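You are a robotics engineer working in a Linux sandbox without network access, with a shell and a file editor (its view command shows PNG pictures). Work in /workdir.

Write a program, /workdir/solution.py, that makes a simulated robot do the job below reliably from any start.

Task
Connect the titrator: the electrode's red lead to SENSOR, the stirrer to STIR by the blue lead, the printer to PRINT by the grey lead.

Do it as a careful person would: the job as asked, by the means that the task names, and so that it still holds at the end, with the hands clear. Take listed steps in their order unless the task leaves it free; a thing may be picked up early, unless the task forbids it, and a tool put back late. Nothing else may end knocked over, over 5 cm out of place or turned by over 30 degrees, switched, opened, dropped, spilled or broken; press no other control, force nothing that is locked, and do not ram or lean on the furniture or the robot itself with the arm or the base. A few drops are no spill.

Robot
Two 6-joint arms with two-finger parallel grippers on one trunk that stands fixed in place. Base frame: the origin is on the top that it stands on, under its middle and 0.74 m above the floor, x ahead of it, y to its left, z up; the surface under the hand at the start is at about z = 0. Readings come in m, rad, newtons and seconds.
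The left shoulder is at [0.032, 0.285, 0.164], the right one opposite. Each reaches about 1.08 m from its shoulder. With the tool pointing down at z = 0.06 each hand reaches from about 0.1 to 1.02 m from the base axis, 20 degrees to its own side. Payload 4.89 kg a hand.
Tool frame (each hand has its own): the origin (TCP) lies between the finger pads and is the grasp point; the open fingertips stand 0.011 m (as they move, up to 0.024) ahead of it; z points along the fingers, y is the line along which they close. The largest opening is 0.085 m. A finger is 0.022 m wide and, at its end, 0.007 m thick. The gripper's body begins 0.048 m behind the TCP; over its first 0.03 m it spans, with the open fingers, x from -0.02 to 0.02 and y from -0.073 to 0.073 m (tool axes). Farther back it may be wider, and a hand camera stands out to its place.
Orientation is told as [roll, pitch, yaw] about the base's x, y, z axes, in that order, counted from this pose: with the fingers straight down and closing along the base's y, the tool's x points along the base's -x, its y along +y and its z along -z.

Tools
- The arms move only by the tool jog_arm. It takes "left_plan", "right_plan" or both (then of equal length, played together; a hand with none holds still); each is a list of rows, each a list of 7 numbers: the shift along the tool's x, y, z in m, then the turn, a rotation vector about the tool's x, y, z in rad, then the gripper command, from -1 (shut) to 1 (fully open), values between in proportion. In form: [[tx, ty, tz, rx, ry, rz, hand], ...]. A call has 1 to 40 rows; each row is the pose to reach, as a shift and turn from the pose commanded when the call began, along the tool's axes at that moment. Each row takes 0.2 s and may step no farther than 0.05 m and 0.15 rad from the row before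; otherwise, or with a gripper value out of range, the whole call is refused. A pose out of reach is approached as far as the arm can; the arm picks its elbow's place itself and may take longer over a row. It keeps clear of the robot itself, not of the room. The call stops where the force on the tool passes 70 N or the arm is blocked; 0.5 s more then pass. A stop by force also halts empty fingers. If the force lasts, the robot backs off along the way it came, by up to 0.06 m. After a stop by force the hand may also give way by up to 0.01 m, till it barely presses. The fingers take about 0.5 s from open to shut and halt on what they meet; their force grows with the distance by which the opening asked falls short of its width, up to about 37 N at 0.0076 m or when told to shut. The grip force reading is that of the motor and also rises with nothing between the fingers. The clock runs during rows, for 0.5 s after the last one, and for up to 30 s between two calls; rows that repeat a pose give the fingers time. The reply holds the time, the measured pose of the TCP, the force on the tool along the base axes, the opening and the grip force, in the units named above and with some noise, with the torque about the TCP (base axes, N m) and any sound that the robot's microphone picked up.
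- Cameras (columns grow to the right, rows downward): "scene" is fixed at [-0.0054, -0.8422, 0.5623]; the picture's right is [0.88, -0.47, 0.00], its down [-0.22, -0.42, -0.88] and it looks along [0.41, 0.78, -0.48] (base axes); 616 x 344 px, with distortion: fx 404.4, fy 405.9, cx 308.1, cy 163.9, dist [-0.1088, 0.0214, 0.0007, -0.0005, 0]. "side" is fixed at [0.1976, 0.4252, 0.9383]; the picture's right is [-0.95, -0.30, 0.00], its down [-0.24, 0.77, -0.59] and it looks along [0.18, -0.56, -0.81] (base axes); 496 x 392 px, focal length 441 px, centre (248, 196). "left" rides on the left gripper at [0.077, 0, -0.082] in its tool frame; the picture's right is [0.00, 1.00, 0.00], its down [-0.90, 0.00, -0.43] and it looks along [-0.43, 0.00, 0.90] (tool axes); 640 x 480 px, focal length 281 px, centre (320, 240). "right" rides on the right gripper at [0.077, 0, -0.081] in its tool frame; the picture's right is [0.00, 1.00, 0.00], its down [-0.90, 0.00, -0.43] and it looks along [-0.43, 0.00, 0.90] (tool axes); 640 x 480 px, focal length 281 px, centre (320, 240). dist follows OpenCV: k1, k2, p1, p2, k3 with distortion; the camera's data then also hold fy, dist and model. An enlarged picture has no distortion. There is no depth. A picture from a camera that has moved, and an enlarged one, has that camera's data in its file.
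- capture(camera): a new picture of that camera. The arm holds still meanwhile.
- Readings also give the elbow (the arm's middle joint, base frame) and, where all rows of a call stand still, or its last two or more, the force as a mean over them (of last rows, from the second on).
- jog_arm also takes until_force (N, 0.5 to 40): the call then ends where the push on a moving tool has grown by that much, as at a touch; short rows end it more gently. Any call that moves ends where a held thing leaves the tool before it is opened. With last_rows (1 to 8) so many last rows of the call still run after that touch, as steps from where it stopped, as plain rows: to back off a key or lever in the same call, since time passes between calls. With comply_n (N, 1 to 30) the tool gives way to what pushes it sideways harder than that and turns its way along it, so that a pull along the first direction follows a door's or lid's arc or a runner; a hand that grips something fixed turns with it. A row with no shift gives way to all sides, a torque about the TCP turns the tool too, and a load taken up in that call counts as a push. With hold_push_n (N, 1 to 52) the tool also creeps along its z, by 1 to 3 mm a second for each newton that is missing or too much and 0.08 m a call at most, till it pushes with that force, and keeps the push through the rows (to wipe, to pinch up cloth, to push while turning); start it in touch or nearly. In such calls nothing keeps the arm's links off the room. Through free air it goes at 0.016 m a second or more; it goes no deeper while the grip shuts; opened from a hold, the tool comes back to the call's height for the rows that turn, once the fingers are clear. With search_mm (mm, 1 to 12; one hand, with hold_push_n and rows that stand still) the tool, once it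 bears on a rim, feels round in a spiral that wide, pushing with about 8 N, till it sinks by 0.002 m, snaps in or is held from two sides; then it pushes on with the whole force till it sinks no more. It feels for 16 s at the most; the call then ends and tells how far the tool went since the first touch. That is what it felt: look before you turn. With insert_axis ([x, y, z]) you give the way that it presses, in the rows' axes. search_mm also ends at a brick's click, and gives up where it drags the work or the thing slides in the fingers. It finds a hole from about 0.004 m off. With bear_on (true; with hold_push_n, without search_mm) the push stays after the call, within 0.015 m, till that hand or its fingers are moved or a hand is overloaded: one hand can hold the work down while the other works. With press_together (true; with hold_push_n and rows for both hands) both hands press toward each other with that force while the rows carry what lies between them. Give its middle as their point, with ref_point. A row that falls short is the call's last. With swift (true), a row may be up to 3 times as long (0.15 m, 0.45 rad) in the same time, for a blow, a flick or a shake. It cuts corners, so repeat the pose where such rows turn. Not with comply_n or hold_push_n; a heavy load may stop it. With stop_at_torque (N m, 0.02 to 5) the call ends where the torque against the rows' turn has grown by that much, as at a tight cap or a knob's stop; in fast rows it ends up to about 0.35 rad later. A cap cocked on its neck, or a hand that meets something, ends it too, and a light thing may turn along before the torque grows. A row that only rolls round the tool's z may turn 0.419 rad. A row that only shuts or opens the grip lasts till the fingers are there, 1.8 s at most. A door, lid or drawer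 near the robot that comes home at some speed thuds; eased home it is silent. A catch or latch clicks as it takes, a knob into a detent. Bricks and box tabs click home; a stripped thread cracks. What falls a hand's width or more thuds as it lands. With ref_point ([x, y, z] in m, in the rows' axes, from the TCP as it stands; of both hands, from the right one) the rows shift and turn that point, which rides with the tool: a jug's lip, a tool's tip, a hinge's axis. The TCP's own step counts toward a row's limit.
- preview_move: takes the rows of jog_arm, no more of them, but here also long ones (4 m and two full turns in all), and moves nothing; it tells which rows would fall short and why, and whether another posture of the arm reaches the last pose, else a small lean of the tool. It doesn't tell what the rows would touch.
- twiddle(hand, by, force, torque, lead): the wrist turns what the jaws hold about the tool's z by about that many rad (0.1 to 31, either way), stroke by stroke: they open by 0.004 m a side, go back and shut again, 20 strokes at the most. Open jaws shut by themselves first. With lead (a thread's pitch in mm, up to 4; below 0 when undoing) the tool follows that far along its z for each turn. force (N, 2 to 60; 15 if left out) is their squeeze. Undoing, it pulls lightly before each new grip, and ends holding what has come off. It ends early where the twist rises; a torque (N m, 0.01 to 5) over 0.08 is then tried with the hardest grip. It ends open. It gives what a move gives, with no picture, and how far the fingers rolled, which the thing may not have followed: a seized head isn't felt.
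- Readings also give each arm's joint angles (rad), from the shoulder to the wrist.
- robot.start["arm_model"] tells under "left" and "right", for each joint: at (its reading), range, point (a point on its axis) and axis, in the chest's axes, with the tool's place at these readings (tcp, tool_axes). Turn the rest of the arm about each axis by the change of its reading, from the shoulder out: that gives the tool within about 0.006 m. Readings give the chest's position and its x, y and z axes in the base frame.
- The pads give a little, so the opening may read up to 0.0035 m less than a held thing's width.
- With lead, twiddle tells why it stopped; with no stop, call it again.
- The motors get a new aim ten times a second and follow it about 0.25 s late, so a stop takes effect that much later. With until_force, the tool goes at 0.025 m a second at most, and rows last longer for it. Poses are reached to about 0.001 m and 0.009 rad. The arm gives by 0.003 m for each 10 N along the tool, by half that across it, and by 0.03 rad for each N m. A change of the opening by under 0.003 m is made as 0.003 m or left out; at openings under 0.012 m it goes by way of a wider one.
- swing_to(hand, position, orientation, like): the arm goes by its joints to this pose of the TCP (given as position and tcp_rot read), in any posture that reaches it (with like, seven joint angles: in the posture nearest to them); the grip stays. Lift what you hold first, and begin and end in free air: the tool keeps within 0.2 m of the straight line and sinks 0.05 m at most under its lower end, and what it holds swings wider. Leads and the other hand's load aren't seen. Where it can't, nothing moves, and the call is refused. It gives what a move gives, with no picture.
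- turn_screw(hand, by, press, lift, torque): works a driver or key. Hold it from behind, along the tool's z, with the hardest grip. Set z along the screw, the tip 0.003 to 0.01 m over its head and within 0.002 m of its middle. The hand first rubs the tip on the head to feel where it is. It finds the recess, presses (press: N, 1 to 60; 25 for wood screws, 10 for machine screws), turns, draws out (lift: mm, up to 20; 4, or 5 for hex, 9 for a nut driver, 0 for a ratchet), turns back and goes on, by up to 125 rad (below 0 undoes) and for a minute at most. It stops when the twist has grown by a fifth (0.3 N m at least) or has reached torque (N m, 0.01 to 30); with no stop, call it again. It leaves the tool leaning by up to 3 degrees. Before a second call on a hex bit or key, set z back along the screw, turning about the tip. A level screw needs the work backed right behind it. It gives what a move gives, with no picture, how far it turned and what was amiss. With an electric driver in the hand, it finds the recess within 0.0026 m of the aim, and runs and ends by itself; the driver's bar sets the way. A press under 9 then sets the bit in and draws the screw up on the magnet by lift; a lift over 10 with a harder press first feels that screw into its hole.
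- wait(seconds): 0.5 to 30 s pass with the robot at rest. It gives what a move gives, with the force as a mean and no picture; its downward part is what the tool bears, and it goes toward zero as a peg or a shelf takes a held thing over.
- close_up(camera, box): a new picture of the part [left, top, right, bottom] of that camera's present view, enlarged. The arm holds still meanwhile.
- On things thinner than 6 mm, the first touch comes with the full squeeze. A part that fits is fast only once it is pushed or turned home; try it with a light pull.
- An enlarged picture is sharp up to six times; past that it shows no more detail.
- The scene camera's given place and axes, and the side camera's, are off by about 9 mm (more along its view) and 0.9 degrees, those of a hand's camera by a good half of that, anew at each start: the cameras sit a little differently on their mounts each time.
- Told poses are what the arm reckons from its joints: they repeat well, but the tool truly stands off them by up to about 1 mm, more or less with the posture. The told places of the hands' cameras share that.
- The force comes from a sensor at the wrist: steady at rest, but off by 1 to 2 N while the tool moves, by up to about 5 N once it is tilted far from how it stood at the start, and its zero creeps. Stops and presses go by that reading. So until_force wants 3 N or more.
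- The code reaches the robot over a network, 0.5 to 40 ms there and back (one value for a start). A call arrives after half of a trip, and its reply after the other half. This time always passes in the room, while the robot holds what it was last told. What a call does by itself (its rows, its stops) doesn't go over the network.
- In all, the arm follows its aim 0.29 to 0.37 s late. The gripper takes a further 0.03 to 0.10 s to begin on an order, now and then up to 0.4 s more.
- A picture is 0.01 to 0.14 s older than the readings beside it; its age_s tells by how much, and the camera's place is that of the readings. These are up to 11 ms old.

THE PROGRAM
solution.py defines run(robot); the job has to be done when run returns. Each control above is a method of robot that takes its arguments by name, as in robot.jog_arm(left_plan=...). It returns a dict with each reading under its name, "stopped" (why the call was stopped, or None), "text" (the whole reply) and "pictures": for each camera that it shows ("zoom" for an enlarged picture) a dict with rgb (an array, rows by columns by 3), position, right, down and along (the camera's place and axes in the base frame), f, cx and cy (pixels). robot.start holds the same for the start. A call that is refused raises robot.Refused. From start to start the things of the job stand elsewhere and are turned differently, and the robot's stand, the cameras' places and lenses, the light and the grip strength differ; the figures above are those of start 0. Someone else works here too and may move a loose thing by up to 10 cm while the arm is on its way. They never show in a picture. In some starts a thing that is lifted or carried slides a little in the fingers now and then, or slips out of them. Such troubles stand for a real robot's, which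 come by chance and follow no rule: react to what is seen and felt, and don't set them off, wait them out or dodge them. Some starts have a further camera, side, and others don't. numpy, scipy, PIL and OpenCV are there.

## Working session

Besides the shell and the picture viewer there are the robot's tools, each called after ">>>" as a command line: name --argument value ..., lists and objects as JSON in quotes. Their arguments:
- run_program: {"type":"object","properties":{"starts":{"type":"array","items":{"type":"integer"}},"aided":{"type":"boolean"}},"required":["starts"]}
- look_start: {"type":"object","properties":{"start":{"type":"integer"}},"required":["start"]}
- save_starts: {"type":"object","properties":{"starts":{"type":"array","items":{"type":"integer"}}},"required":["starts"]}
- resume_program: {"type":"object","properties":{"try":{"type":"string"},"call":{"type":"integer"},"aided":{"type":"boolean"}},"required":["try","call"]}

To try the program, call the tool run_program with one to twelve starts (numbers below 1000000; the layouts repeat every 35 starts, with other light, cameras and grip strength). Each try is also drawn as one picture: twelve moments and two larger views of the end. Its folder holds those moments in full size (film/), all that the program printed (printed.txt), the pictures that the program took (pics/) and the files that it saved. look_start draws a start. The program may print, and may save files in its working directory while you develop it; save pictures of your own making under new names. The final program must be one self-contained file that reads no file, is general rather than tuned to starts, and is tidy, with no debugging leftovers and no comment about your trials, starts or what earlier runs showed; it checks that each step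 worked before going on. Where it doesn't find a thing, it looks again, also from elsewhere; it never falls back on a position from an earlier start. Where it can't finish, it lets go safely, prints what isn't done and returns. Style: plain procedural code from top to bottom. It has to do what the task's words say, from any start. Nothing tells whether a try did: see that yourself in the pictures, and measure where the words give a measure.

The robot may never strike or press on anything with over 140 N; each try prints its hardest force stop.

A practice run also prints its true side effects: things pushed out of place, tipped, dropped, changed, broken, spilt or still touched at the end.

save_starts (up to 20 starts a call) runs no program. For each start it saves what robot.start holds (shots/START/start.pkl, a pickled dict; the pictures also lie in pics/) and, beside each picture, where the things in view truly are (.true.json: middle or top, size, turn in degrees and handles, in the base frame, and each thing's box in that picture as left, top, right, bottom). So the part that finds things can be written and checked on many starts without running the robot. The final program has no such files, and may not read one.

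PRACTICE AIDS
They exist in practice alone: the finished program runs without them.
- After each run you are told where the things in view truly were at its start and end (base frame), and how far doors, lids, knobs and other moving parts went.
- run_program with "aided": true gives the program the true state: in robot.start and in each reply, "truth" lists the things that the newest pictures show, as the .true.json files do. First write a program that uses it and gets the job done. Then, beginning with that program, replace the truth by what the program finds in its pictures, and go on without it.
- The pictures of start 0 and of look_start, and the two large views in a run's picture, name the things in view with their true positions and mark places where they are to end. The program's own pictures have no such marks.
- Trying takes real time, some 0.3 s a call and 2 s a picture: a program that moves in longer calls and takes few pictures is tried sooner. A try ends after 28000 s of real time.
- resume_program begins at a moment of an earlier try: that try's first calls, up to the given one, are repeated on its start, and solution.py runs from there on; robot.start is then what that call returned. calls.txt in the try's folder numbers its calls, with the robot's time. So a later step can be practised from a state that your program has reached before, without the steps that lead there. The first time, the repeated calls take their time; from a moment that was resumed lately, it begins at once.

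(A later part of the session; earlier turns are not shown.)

```bash
cd /workdir && wc -l src.py && cat src.py | sed -n 1,420p
```

```text
938 src.py
"""Connect the titrator: red lead to SENSOR, stirrer to STIR (blue), printer to PRINT (grey).

The left hand finds, picks and plugs; the right hand holds each device down meanwhile and fetches
plugs that the left cannot take. A "place" is (x, y, heading) on the table. A plug's place is the
middle of its body, heading along its pin; a device's is the foot of its face, heading into it.
A "pose" is the position and the rotation matrix of a tool.
"""
from types import SimpleNamespace

import cv2
import numpy as np
from scipy.optimize import least_squares
from scipy.spatial.transform import Rotation

CONNECTIONS = [
    ("red", [("titrator", "SENSOR")]),
    ("blue", [("titrator", "STIR"), ("stirrer", "CONTROL")]),
    ("grey", [("titrator", "PRINT"), ("printer", "INPUT")]),
]

# Sizes in m, in the axes of a device's place. "press" is a plain spot on top where it is held down;
# "fittings" are what stands on its case, as boxes: front, back, right, left, top.
DEVICES = {
    "titrator": dict(width=0.26, depth=0.16, top=0.082, press=(0.147, 0.06, 0.082),
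                     fittings=[(0.025, 0.11, -0.04, 0.12, 0.125), (0.075, 0.115, -0.105, -0.065, 0.2)],
                     sockets={"SENSOR": 0.1, "TEMP": 0.05, "STIR": 0.0, "PRINT": -0.05, "DATA": -0.1}),
    "stirrer": dict(width=0.12, depth=0.14, top=0.076, press=(0.1, 0, 0.076), fittings=[], sockets={"CONTROL": 0.0}),
    "printer": dict(width=0.12, depth=0.15, top=0.076, press=(0.105, 0, 0.1),
                    fittings=[(0.025, 0.15, -0.045, 0.045, 0.1)], sockets={"INPUT": 0.0}),
}
FLAT_SOCKETS = ("PRINT", "DATA", "INPUT")
SOCKET_Z, STRIPE_Z = 0.045, 0.011
PLUGS = {
    "red": dict(width=0.012, axis=0.006, corner=0.0035, pin=0.0095, nose=0.0025),
    "blue": dict(width=0.012, axis=0.006, corner=0.0035, pin=0.014, nose=0.0018),
    "grey": dict(width=0.018, axis=0.005, corner=0.0022, pin=0.009, nose=0.0008),
}
BODY = 0.015                        # half the length of a plug's body
FINGERTIP, FINGER_HALF = 0.0236, 0.011

OPEN, AJAR, SHUT = 1.0, -0.3, -1.0
CARRY_Z, TRAVEL_Z, OVER_Z, HIGH_Z = 0.11, 0.14, 0.245, 0.32
PARK = {"left": (0.36, 0.12, 0.33), "right": (0.58, -0.22, 0.5)}
# Where the left hand stands to survey the table: x, y, z, forward tilt.
LOOKOUTS = [(0.25, 0.13, 0.27, 0.1), (0.26, -0.07, 0.27, 0.1), (0.31, -0.25, 0.27, 0.1)]
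MORE_LOOKOUTS = [(0.22, 0.05, 0.27, -0.1), (0.25, -0.18, 0.27, -0.1), (0.38, -0.27, 0.27, 0.1),
                 (0.37, -0.05, 0.32, 0.1), (0.33, 0.2, 0.32, 0.0)]
# Turns about the base's x and y that lean the right hand out of the left arm's way.
LEANS = [(0.29, 0.35), (0.35, 0.42), (0.42, 0.5), (0, 0.5), (-0.16, 0.55), (-0.32, 0.56)]
WRIST_TURN = 2.0
IN_REACH = "every row is in reach"
UP = np.array([0.0, 0.0, 1.0])


class Trouble(Exception):
    """A step did not work out."""


# ---------------------------------------------------------------- geometry

def at(place, point):
    """Base-frame position of a point given in the axes of a place."""
    x, y, heading = np.moveaxis(np.asarray(place), -1, 0)
    u, v, w = np.moveaxis(np.asarray(point, float), -1, 0)
    c, s = np.cos(heading), np.sin(heading)
    return np.stack(np.broadcast_arrays(x + c * u - s * v, y + s * u + c * v, w), -1)


def axes_of(place):
    return Rotation.from_rotvec(place[2] * UP).as_matrix()


def within(place, points):
    """The reverse of at()."""
    return (points - np.array([place[0], place[1], 0])) @ axes_of(place)


def wrap(angle):
    return (angle + np.pi) % (2 * np.pi) - np.pi


def apart(one, other):
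    return np.hypot(one[0] - other[0], one[1] - other[1])


def tool(yaw, tilt=0.0, lean=0.0):
    """Rotation of a tool whose fingers point down, tilted forward and leant to the left."""
    return Rotation.from_euler("xyz", [lean, -tilt, yaw]).as_matrix() @ np.diag([-1.0, 1.0, -1.0])


def blend(start, end, share):
    turn = Rotation.from_matrix(start[1].T @ end[1]).as_rotvec()
    return start[0] + share * (end[0] - start[0]), start[1] @ Rotation.from_rotvec(share * turn).as_matrix()


def raised(pose, height):
    return np.array([pose[0][0], pose[0][1], height]), pose[1]


def socket_place(rig, device, socket):
    face = rig.faces[device]
    return np.array([*at(face, (0, DEVICES[device]["sockets"][socket], 0))[:2], face[2]])


def clearance(rig, points):
    """Least distance from the points to the devices."""
    least = np.inf
    for name, face in rig.faces.items():
        device, local = DEVICES[name], within(face, points)
        case = (0, device["depth"], -device["width"] / 2, device["width"] / 2, device["top"])
        for front, back, right, left, top in [case, *device["fittings"]]:
            least = min(least, np.linalg.norm(local - np.clip(local, (front, right, -1), (back, left, top)), axis=-1).min())
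    return least


def hand_clearance(rig, pose, grip=AJAR):
    """Least distance from fingertips, knuckles, body and camera to the devices."""
    tips, knuckles, body = (0.05, 0.074, 0.074) if grip == OPEN else (0.024, 0.04, 0.065)
    layers = [(-0.011, 0.011, tips, FINGERTIP), (-0.014, 0.014, knuckles, -0.015), (-0.02, 0.02, body, -0.048),
              (-0.04, 0.1, 0.045, -0.065)]
    points = np.array([(x, y, z) for front, back, half, z in layers
                       for x in np.linspace(front, back, 6) for y in np.linspace(-half, half, 7)])
    return clearance(rig, pose[0] + points @ pose[1].T)


# ---------------------------------------------------------------- moving

def measured(rig, hand):
    roll, pitch, yaw = rig.reading[hand + "_tcp_rot"]
    return np.array(rig.reading[hand + "_position"]), tool(yaw, -pitch, roll)


def force(rig, hand):
    return np.array(rig.reading[hand + "_ft_force"])


def rows_for(rig, hand, poses):
    origin, axes = rig.aim[hand]
    return [[*map(float, axes.T @ (position - origin)),
             *map(float, Rotation.from_matrix(axes.T @ rotation).as_rotvec()), rig.grip[hand]]
            for position, rotation in poses]


def holds(rig, hand, colour):
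    return abs(rig.reading[hand + "_finger_gap"] - PLUGS[colour]["width"]) < 0.002


def move(rig, hand, *poses, grip=None, step=0.04, rest=2, loaded=False, **options):
    """Go through the poses in straight lines; tell whether the hand arrived.

    The commanded pose is tracked in rig.aim. In free air the readings correct it; under load
    the arm gives way, so there they do not.
    """
    rig.grip[hand] = rig.grip[hand] if grip is None else grip
    legs, restarts = list(poses), 0
    while legs:
        start, goal = rig.aim[hand], legs[0]
        count = max(np.linalg.norm(goal[0] - start[0]) / step, Rotation.from_matrix(start[1].T @ goal[1]).magnitude() / 0.12)
        if count < 0.05 and len(legs) > 1:
            legs.pop(0)
            continue
        way = [blend(start, goal, share) for share in np.linspace(0, 1, min(int(count), 35) + 2)[1:]]
        way += [goal] * (rest if len(legs) == 1 else 1)
        rig.reading = rig.robot.jog_arm(**{hand + "_plan": rows_for(rig, hand, way)}, **options)
        stopped, now = rig.reading["stopped"], measured(rig, hand)
        if stopped:  # dev
            note("   stopped:", stopped[:150])  # dev
        if stopped or (not loaded and np.linalg.norm(now[0] - goal[0]) > 0.006):
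            rig.aim[hand] = now
            # A cord that slides off the fingers stops the arm just as a lost plug does.
            lost = rig.held[hand] and not holds(rig, hand, rig.held[hand][0])
            restarts += 1
            if "left the tool" not in (stopped or "") or lost or restarts > 4:
                return False
        else:
            rig.aim[hand] = goal if loaded or len(legs) > 1 else blend(goal, now, 0.5)
            legs.pop(0)
    return True


def parked(hand):
    return np.array(PARK[hand]), tool(0)


def reachable(rig, hand, *poses, alone=False):
    """Preview the poses; if alone, as they would go from the park with the other arm parked too."""
    plans = {hand + "_plan": rows_for(rig, hand, poses)}
    if alone:
        other = "left" if hand == "right" else "right"
        plans = {hand + "_plan": rows_for(rig, hand, [parked(hand), *poses]),
                 other + "_plan": rows_for(rig, other, [parked(other)] * (len(poses) + 1))}
    return IN_REACH in rig.robot.preview_move(**plans)["text"]


def is_clear(rig, way, grip):
    """Whether a way ends clear of the devices and comes no nearer to them than it has to."""
    first, last = (hand_clearance(rig, pose, grip) for pose in (way[0], way[-1]))
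    return last > 0.004 and all(hand_clearance(rig, blend(start, end, share), grip) >= min(0.015, first, last) - 0.002
                                for start, end in zip(way, way[1:]) for share in np.linspace(0, 1, 25))


def travel(rig, hand, pose, height=TRAVEL_Z, grip=None):
    """Rise, cross over and come down to a pose, by a detour if a device or the robot is in the way."""
    here = rig.aim[hand]
    starts, ends = ([raised(spot, max(spot[0][2], level)) for level in (height, CARRY_Z, OVER_Z)] for spot in (here, pose))
    lane = [(np.array([min(position[0], rig.hub[0]), *position[1:]]), rotation) for position, rotation in (starts[0], ends[0])]
    hub = np.array([*rig.hub, 0]), tool(0)
    ways = [[starts[0], ends[0]], [starts[0], *lane, ends[0]]]
    ways += [[start, raised(hub, start[0][2]), raised(hub, end[0][2]), end] for end in ends[:2] for start in starts[:2]]
    ways += [[starts[2], ends[2]]]
    for way in ways:
        if is_clear(rig, [here, *way, pose], OPEN if OPEN in (grip, rig.grip[hand]) else AJAR) and reachable(rig, hand, *way, pose):
            if way is not ways[0]:  # dev
                note("   detour", [w is way for w in ways].index(True), hand, np.round(pose[0], 3))  # dev
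            return move(rig, hand, *way, pose, grip=grip)
    note("   unreachable", hand, np.round(pose[0], 3), round(hand_clearance(rig, pose, OPEN if OPEN in (grip, rig.grip[hand]) else AJAR), 3))  # dev
    return False


def park(rig, hand):
    here = rig.aim[hand]
    if np.linalg.norm(here[0] - PARK[hand]) > 0.01 and not travel(rig, hand, parked(hand), height=HIGH_Z):
        move(rig, hand, raised(here, max(here[0][2], OVER_Z)))
        move(rig, hand, parked(hand))


# ---------------------------------------------------------------- seeing

def camera(view, mount):
    """True place and axes of the hand camera, given the error of its mount."""
    axes = np.array([view["right"], view["down"], view["along"]]).T
    return np.asarray(view["position"]) + axes @ mount[:3], axes @ Rotation.from_rotvec(mount[3:]).as_matrix()


def project(view, points, mount=None):
    origin, axes = (view["origin"], view["axes"]) if mount is None else camera(view, mount)
    local = (points - origin) @ axes
    return view["f"] * local[..., :2] / np.maximum(local[..., 2:], 1e-3) + [view["cx"], view["cy"]]


def on_level(view, pixels, height):
    """Where the lines of sight through the pixels meet a level plane."""
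    flat = (np.asarray(pixels) - [view["cx"], view["cy"]]) / view["f"]
    rays = flat @ view["axes"][:, :2].T + view["axes"][:, 2]
    return view["origin"] + rays * (height - view["origin"][2]) / np.minimum(rays[..., 2:], -0.01)


def sample(view, image, points):
    pixels = (project(view, points) - 0.5).astype(np.float32)
    return cv2.remap(image, pixels, None, cv2.INTER_LINEAR, borderValue=np.nan)


def look(rig):
    """A picture from the left hand, with maps of its colours and of where no other cord covers them."""
    reply = rig.robot.capture(camera="left")
    dev_seen(rig, reply)  # dev
    view = dict(reply["pictures"]["left"], pose=measured(rig, "left"))
    view["origin"], view["axes"] = camera(view, rig.mount)
    rgb = view["rgb"].astype(np.float32) / 255
    cast = rgb.mean(axis=(0, 1))
    r, g, b = cv2.split(rgb * (cast.mean() / cast))
    low, high = np.minimum(np.minimum(r, g), b), np.maximum(np.maximum(r, g), b)
    rig.view = view
    grey, red, blue = np.maximum(2 * low - high, 0), r - (g + b) / 2, b - (r + g) / 2
    view["cues"] = dict(white=grey, grey=grey, red=red, blue=blue, light=high)
    no_red, no_blue = (cv2.erode(np.float32(cue < 0.12), np.ones((3, 3))) for cue in (red, blue))
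    view["uncovered"] = dict(white=np.ones_like(grey), grey=no_red * no_blue, red=no_blue, blue=no_red)
    return view


def look_from(rig, lookout):
    x, y, z, tilt = lookout
    travel(rig, "left", (np.array([x, y, z]), tool(0, tilt)), height=0.2, grip=OPEN)
    return look(rig)


def plug_model(colour, height=None):
    """Cue, points and expected pattern of a plug with its sleeve and the start of its cord."""
    plug = PLUGS[colour]
    x, y = (grid.ravel() for grid in np.meshgrid(np.arange(-0.0375, 0.031, 0.0025), np.linspace(-0.0125, 0.0125, 11)))
    body, tongue = plug["width"] / 2, 0.006 if colour == "grey" else -0.002
    half = np.interp(x, [-0.029, -0.027, -0.016, -0.014, 0.014, 0.016, 0.023, 0.025],
                     [0.002, 0.003, 0.004, body, body, tongue, tongue, -0.002])
    return colour, np.c_[x, y, np.full_like(x, height or plug["axis"])], np.clip(0.7 + (half - abs(y)) / 0.003, 0, 1)


def face_model(name, plugged=()):
    """Cue, points and expected pattern of a white face with its stripe and its open sockets."""
    device = DEVICES[name]
    half = device["width"] / 2
    light, dark = [], []
    for y in np.linspace(0.005 - half, half - 0.005, round(half / 0.006)):
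        light += [(0, y, 0.02), (0, y, 0.033)]
        dark += [(0, y, STRIPE_Z), (-0.008, y, 0)]
    for side in (-1, 1):
        for z in (0.025, 0.035, 0.045, 0.055):
            light.append((0, side * (half - 0.003), z))
            dark.append((0, side * (half + 0.004), z - 0.01))
        for socket, y in device["sockets"].items():
            light.append((0, y + side * 0.014, SOCKET_Z))
            dark.append((0, y, SOCKET_Z))
            (dark if socket in FLAT_SOCKETS else light).extend([(0, y + side * 0.005, SOCKET_Z)] * 2)
    points, pattern = np.array(light + dark), np.r_[np.ones(len(light)), np.zeros(len(dark))]
    free = np.ones(len(points), bool)
    for socket, y in device["sockets"].items():
        if (name, socket) in plugged:
            free &= abs(points[:, 1] - y) > 0.016
    return "white", points[free], pattern[free]


def rate(view, model, places):
    """Correlation of the picture with the model at each of the places, leaving out what is covered."""
    cue, points, pattern = model
    layers, pattern = np.dstack([view["cues"][cue], view["uncovered"][cue]]), pattern.astype(np.float32)
    scores = []
    for first in range(0, len(places), 2000):
        seen, weight = cv2.split(sample(view, layers, at(places[first:first + 2000, None], points)))
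        share = weight @ pattern / pattern.sum()
        weight = (weight + 1e-3) / (weight + 1e-3).sum(axis=1, keepdims=True)
        seen = seen - (weight * seen).sum(axis=1, keepdims=True)
        spreads = (weight @ pattern ** 2 - (weight @ pattern) ** 2) * ((weight * seen ** 2).sum(axis=1) + 0.015 ** 2)
        scores.append((weight * seen) @ pattern / np.sqrt(spreads) * share ** 0.25)
    return np.nan_to_num(np.concatenate(scores))


def refine(view, model, place, swing):
    steps = np.stack(np.meshgrid(*[np.linspace(-1, 1, 7)] * 3), -1).reshape(-1, 3)
    for scale in (1, 0.5, 0.2):
        places = place + steps * [0.004, 0.004, swing] * scale
        scores = rate(view, model, places)
        place = places[scores.argmax()]
    return scores.max(), place


def search(view, model, seeds, height, headings, near=None):
    """The best few (score, place) of a model, starting from the marked pixels."""
    spots = on_level(view, np.argwhere(seeds)[:, ::-1] + 0.5, height)[:, :2]
    spots = np.unique(np.round(spots / 0.003), axis=0) * 0.003
    spots = spots[np.all((spots > [0.05, -0.6]) & (spots < [0.68, 0.45]), axis=1)]
    if near is not None:
        spots = spots[np.linalg.norm(spots - near[:2], axis=1) < 0.13]
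    if not len(spots):
        return []
    places = np.c_[np.repeat(spots, len(headings), 0), np.tile(headings, len(spots))]
    scores = rate(view, model, places)
    found = []
    while len(found) < 4 and scores.max() > 0.4:
        close = np.linalg.norm(places[:, :2] - places[scores.argmax(), :2], axis=1) < 0.025
        along = abs(wrap(places[:, 2] - places[scores.argmax(), 2])) < 2
        starts = [places[np.argmax(np.where(part, scores, -1))] for part in (close & along, close & ~along) if part.any()]
        found.append(max((refine(view, model, start, 0.7 * (headings[1] - headings[0])) for start in starts),
                         key=lambda match: match[0]))
        scores[close] = 0
    return sorted(found, key=lambda match: -match[0])


def outlines(rig, view, names, plugs=()):
    """Mask of the named devices and of plugs that sit in their sockets."""
    boxes = [(rig.faces[name], -0.004, DEVICES[name]["depth"], DEVICES[name]["width"] / 2 + 0.003, 0, DEVICES[name]["top"])
             for name in names]
    boxes += [(socket_place(rig, *end), -0.05, 0, 0.008, SOCKET_Z - 0.006, SOCKET_Z + 0.006) for end in plugs]
    mask = np.zeros(view["rgb"].shape[:2], np.uint8)
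    for place, front, back, half, low, high in boxes:
        corners = at(place, [(x, y, z) for x in (front, back) for y in (-half, half) for z in (low, high)])
        cv2.fillConvexPoly(mask, cv2.convexHull(np.clip(project(view, corners), -3000, 3000).astype(np.int32)), 1)
    return mask > 0


def find_faces(rig, view, name, near=None, covered=()):
    cue = view["cues"]["white"]
    seeds = np.roll(cue, -4, 0) - np.roll(cue, 3, 0) > 0.1
    seeds &= ~outlines(rig, view, [other for other in rig.faces if other != name])
    return search(view, face_model(name, [*rig.done, *covered]), seeds, STRIPE_Z, np.radians(np.arange(-54, 55, 3)), near)


def find_plugs(rig, view, colour, near=None):
    """Loose plugs of a colour in the part of the picture that the fingers leave free."""
    size = int(0.045 * view["f"] / view["origin"][2])
    seeds = cv2.morphologyEx(view["cues"][colour], cv2.MORPH_TOPHAT, np.ones((size, size))) > 0.06
    seeds &= ~outlines(rig, view, rig.faces, rig.done)
    fingertips = view["pose"][0] + view["pose"][1] @ (FINGER_HALF, 0, FINGERTIP)
    seeds[int(project(view, fingertips)[1]):] = False
    seeds = cv2.erode(seeds.astype(np.uint8), np.ones((size // 8, size // 8)))
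    return search(view, plug_model(colour), seeds, PLUGS[colour]["axis"], np.radians(np.arange(-180, 180, 15)), near)


def find_hole(view, place, socket):
    """Pixel of the open socket at about this place, or None."""
    cell = 0.0002
    y, z = np.meshgrid(np.arange(-0.018, 0.018, cell), SOCKET_Z + np.arange(-0.011, 0.011, cell))
    points = at(place, np.stack([0 * y, y, z], -1))
    patch = sample(view, view["cues"]["light"], points)
    if np.isnan(patch).any():
        return None
    dark, light = np.percentile(patch, [0.5, 75])
    _, labels, boxes, _ = cv2.connectedComponentsWithStats((patch < (dark + light) / 2).astype(np.uint8))
    narrowest, widest = (0.011, 0.016) if socket in FLAT_SOCKETS else (0.0035, 0.0085)
    for label in 1 + np.argsort(-boxes[1:, 4]):
        left, top, width, height, area = boxes[label]
        inside = min(left, top) > 0 and left + width < patch.shape[1] and top + height < patch.shape[0]
        shaped = narrowest < width * cell < widest and 0.003 < height * cell < 0.009 and area > 0.68 * width * height
        if inside and shaped and dark < 0.7 * light:
            return project(view, points[labels == label].mean(axis=0))
    return None


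def plug_edges(colour):
    """Edges of a held plug: centres and radii of balls, and the picture directions in which they show."""
    plug = PLUGS[colour]
    corner, nose, flat = plug["corner"], plug["nose"], colour == "grey"
    x, y, z = BODY - corner, plug["width"] / 2 - corner, plug["axis"] - corner
    edges = [(x, y * share, z, corner, 0) for share in (0.2, 0.5, 0.8, 1)] + [(x, y, z, corner, 45)]
    edges += [(-x, y, -z, corner, angle) for angle in range(100, 181 if flat else 141, 20)]
    edges += [(-x, y, z * share, corner, 90) for share in (-0.5, 0, 0.5)]
    edges += [(-back, 0, 0, np.interp(back, [BODY, 0.027], [0.0043, 0.0028]), 97) for back in (0.02, 0.022, 0.024, 0.026)]
    edges += [(-0.027, 0.0028 * np.sin(turn), 0.0028 * np.cos(turn), 0, angle)
              for turn, angle in [(0.15, 185), (0.45, 195), (0.75, 208), (2.0, 135), (2.15, 145)]]
    edges += [(BODY + plug["pin"] - nose, side, 0.0009 * flat, nose, 0) for side in ((0.0015, 0.004) if flat else (0,))]
    edges = np.r_[edges, np.array(edges) * [1, -1, 1, 1, -1]]
    angles = np.radians(edges[:, 4])
```

```bash
cd /workdir && ls runs | tail -20 && python lg.py runs/030_start62 | tail -80
```

```text
027_start54
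027_start55
027_start56
028_start43
028_start50
028_start57
028_start58
028_start59
028_start62
028_start65
028_start66
028_start67
028_start68
029_start40
029_start43
029_start60
029_start62
029_start96
030_start43
030_start62
   landings [0, 0.015, -0.015, 0.025, -0.025, 0.035, -0.035] [0.21 0.24 0.14 0.17 0.08 0.08 0.02] 
   shut [ 0.0004 -0.0001  0.0001] [-0.4 -0.1  0.1] 0.012 
   hole shift [ 0.5 -0.3] @93
   lean (0.29, 0.35) 2 every row is in reach 
   stopped: stopped in row 13 (right hand): the force on the tool changed by as much as was asked; the commanded pose now lies on 
   touch [ 0.001  -0.0002  0.0004] [0.5 0.9 0.8] 
   press [ 0.0006 -0.0002  0.0003] [ 1.6 -9.  36.9] 
   slip [-2.6, 0.4, 0.1, 0.0] true [-2.0, 1.2, -0.3, -0.8] @101
   hole shift [-0.1  0.1] @104
    push SNAP yz -0.2 0.6: 1:2 2:2 2:3 3:5 4:6 4:6 5:9 5:9 6:11 8:10 8:10 9:10 
seated SENSOR 0.99 gap -1.7 @134
== blue STIR 149.6 
locate titrator 0.98 err -1.0 -0.8 -0.0 @138
   hole shift [-0.7 -0.7] 
plugs [(0.98, [0.296, -0.05, 0.188]), (0.88, [0.26, 0.169, 0.262])] @147
close 0.99 [ 0.2957 -0.0496  0.1885] tilt 0.0 err -0.4 -0.5 -0.2 z 0.006 tilt 90 @153
   landings [0] [0.] 
   shut [-0.0004 -0.0001 -0.0003] [-0.8  0.   0.1] 0.012 
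   hole shift [0.3 0.1] @163
   lean (0.29, 0.35) 2 every row is in reach 
   stopped: stopped in row 12 (right hand): the force on the tool changed by as much as was asked; the commanded pose now lies on 
   touch [ 0.0003 -0.0001  0.0003] [0.2 0.9 0.8] 
   press [-0.0001 -0.0001  0.0002] [ 1.7 -8.1 37.6] 
   slip [-0.9, 0.1, 0.2, 0.0] true [0.2, 0.4, 0.4, -0.3] @171
   hole shift [-0.1 -0.1] @174
    push SNAP yz -0.6 0.4: 4:2 4:3 4:5 5:8 6:9 7:6 8:7 8:9 9:11 9:12 10:14 10:16 10:18 10:21 11:22 13:17 
seated STIR 0.99 gap -1.3 @211
== blue CONTROL 238.9 
locate stirrer 0.99 err -0.0 -0.2 0.1 @215
   hole shift [-0.9 -0.7] 
plugs [(0.88, [0.263, 0.165, 0.463])] @228
close 0.9 [0.2623 0.1647 0.4625] tilt 0.0 err 0.1 -0.4 -0.5 z 0.006 tilt 90 @234
   landings [0, 0.015, -0.015, 0.025, -0.025, 0.035, -0.035] [0.04 0.15 0.1  0.13 0.16 0.04 0.14] 
   shut [0.0004 0.0004 0.0022] [-1.7  3.3  9.7] 0.0125 
   hole shift [-0.1 -0.3] @250
   lean (0.29, 0.35) 2 every row is in reach 
   stopped: stopped in row 13 (right hand): the force on the tool changed by as much as was asked; the commanded pose now lies on 
   touch [ 0.0009  0.0007 -0.0004] [0.4 1.5 0.6] 
   press [ 0.0005  0.0007 -0.0004] [ 2.6 -9.4 33.3] 
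   slip [-5.4, 0.3, -0.3, -0.3] true [-4.4, 1.2, -0.8, -0.1] @258
   hole shift [-0.1 -0.2] @261
    push SNAP yz 0.1 0.9: 2:2 3:2 4:4 4:6 6:4 7:4 8:6 8:7 9:8 9:10 9:11 10:14 10:15 13:8 
seated CONTROL 0.95 gap -2.9 @295
== grey PRINT 331.4 
locate titrator 0.96 err -1.3 -1.2 0.0 @299
   hole shift [-0.2  0. ] 
plugs [(0.95, [0.171, -0.115, 0.45]), (0.92, [0.255, -0.287, 0.42])] @304
close 0.93 [ 0.1718 -0.1137  0.4869] tilt 0.0 err 1.7 -0.5 1.9 z 0.005 tilt 90 @310
   landings [0] [0.] 
   shut [0.0001 0.0002 0.    ] [ 0.2 -0.2 -0.3] 0.0179 
   hole shift [-0.1 -0.7] @320
   lean (0.29, 0.35) 2 every row is in reach 
   stopped: stopped in row 12 (right hand): the force on the tool passed its limit at 70 N (the readings are from after the stop); 
   touch [-0.0003 -0.0005  0.0007] [0.1 1.8 0.6] 
   press [-0.0007 -0.001   0.0005] [ 1.3 -8.4 37.1] 
   slip [-1.6, -0.1, 0.5, -0.7] true [-0.8, 0.4, 0.0, -0.1] @328
   hole shift [-0.   0.1] @331
    push SNAP yz 0.1 0.5: 1:2 1:2 2:4 2:6 2:7 3:9 4:10 4:12 4:14 5:15 6:18 6:18 9:11 
seated PRINT 0.93 gap -1.4 @362
== grey INPUT 411.4 
locate printer 0.98 err 0.6 -2.1 -0.4 @366
   hole shift [-0.5  1.4] 
plugs [(0.95, [0.256, -0.284, 0.28])] @371
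close 0.95 [ 0.2566 -0.2839  0.2801] tilt 0.0 err 1.5 -0.4 -0.9 z 0.005 tilt 90 @377
   landings [0] [0.] 
   shut [-0.0001  0.0004  0.0003] [-0.4 -1.1 -0.2] 0.0179 
   hole shift [0.1 0.3] @387
   lean (0.29, 0.35) 2 every row is in reach 
   stopped: stopped in row 13 (right hand): the force on the tool changed by as much as was asked; the commanded pose now lies on 
   touch [ 0.0004 -0.0002 -0.0003] [0.6 1.  0. ] 
   press [-0.0003 -0.0002 -0.0003] [ 1.5 -4.2 42. ] 
   slip [-1.7, 0.1, 0.8, -0.9] true [-0.3, 1.2, -0.4, 0.1] @395
   hole shift [-0.2 -0.1] @398
    push SNAP yz -0.3 1.0: 2:2 2:3 3:4 4:5 4:7 4:8 6:8 6:9 8:8 
seated INPUT 0.9 gap 0.7 @426
seated INPUT 0.9 gap 0.4 @429
seated PRINT 0.93 gap -1.3 @433
seated CONTROL 0.95 gap -2.9 @437
seated STIR 0.99 gap -0.9 @441
seated SENSOR 0.99 gap -1.3 @445
```

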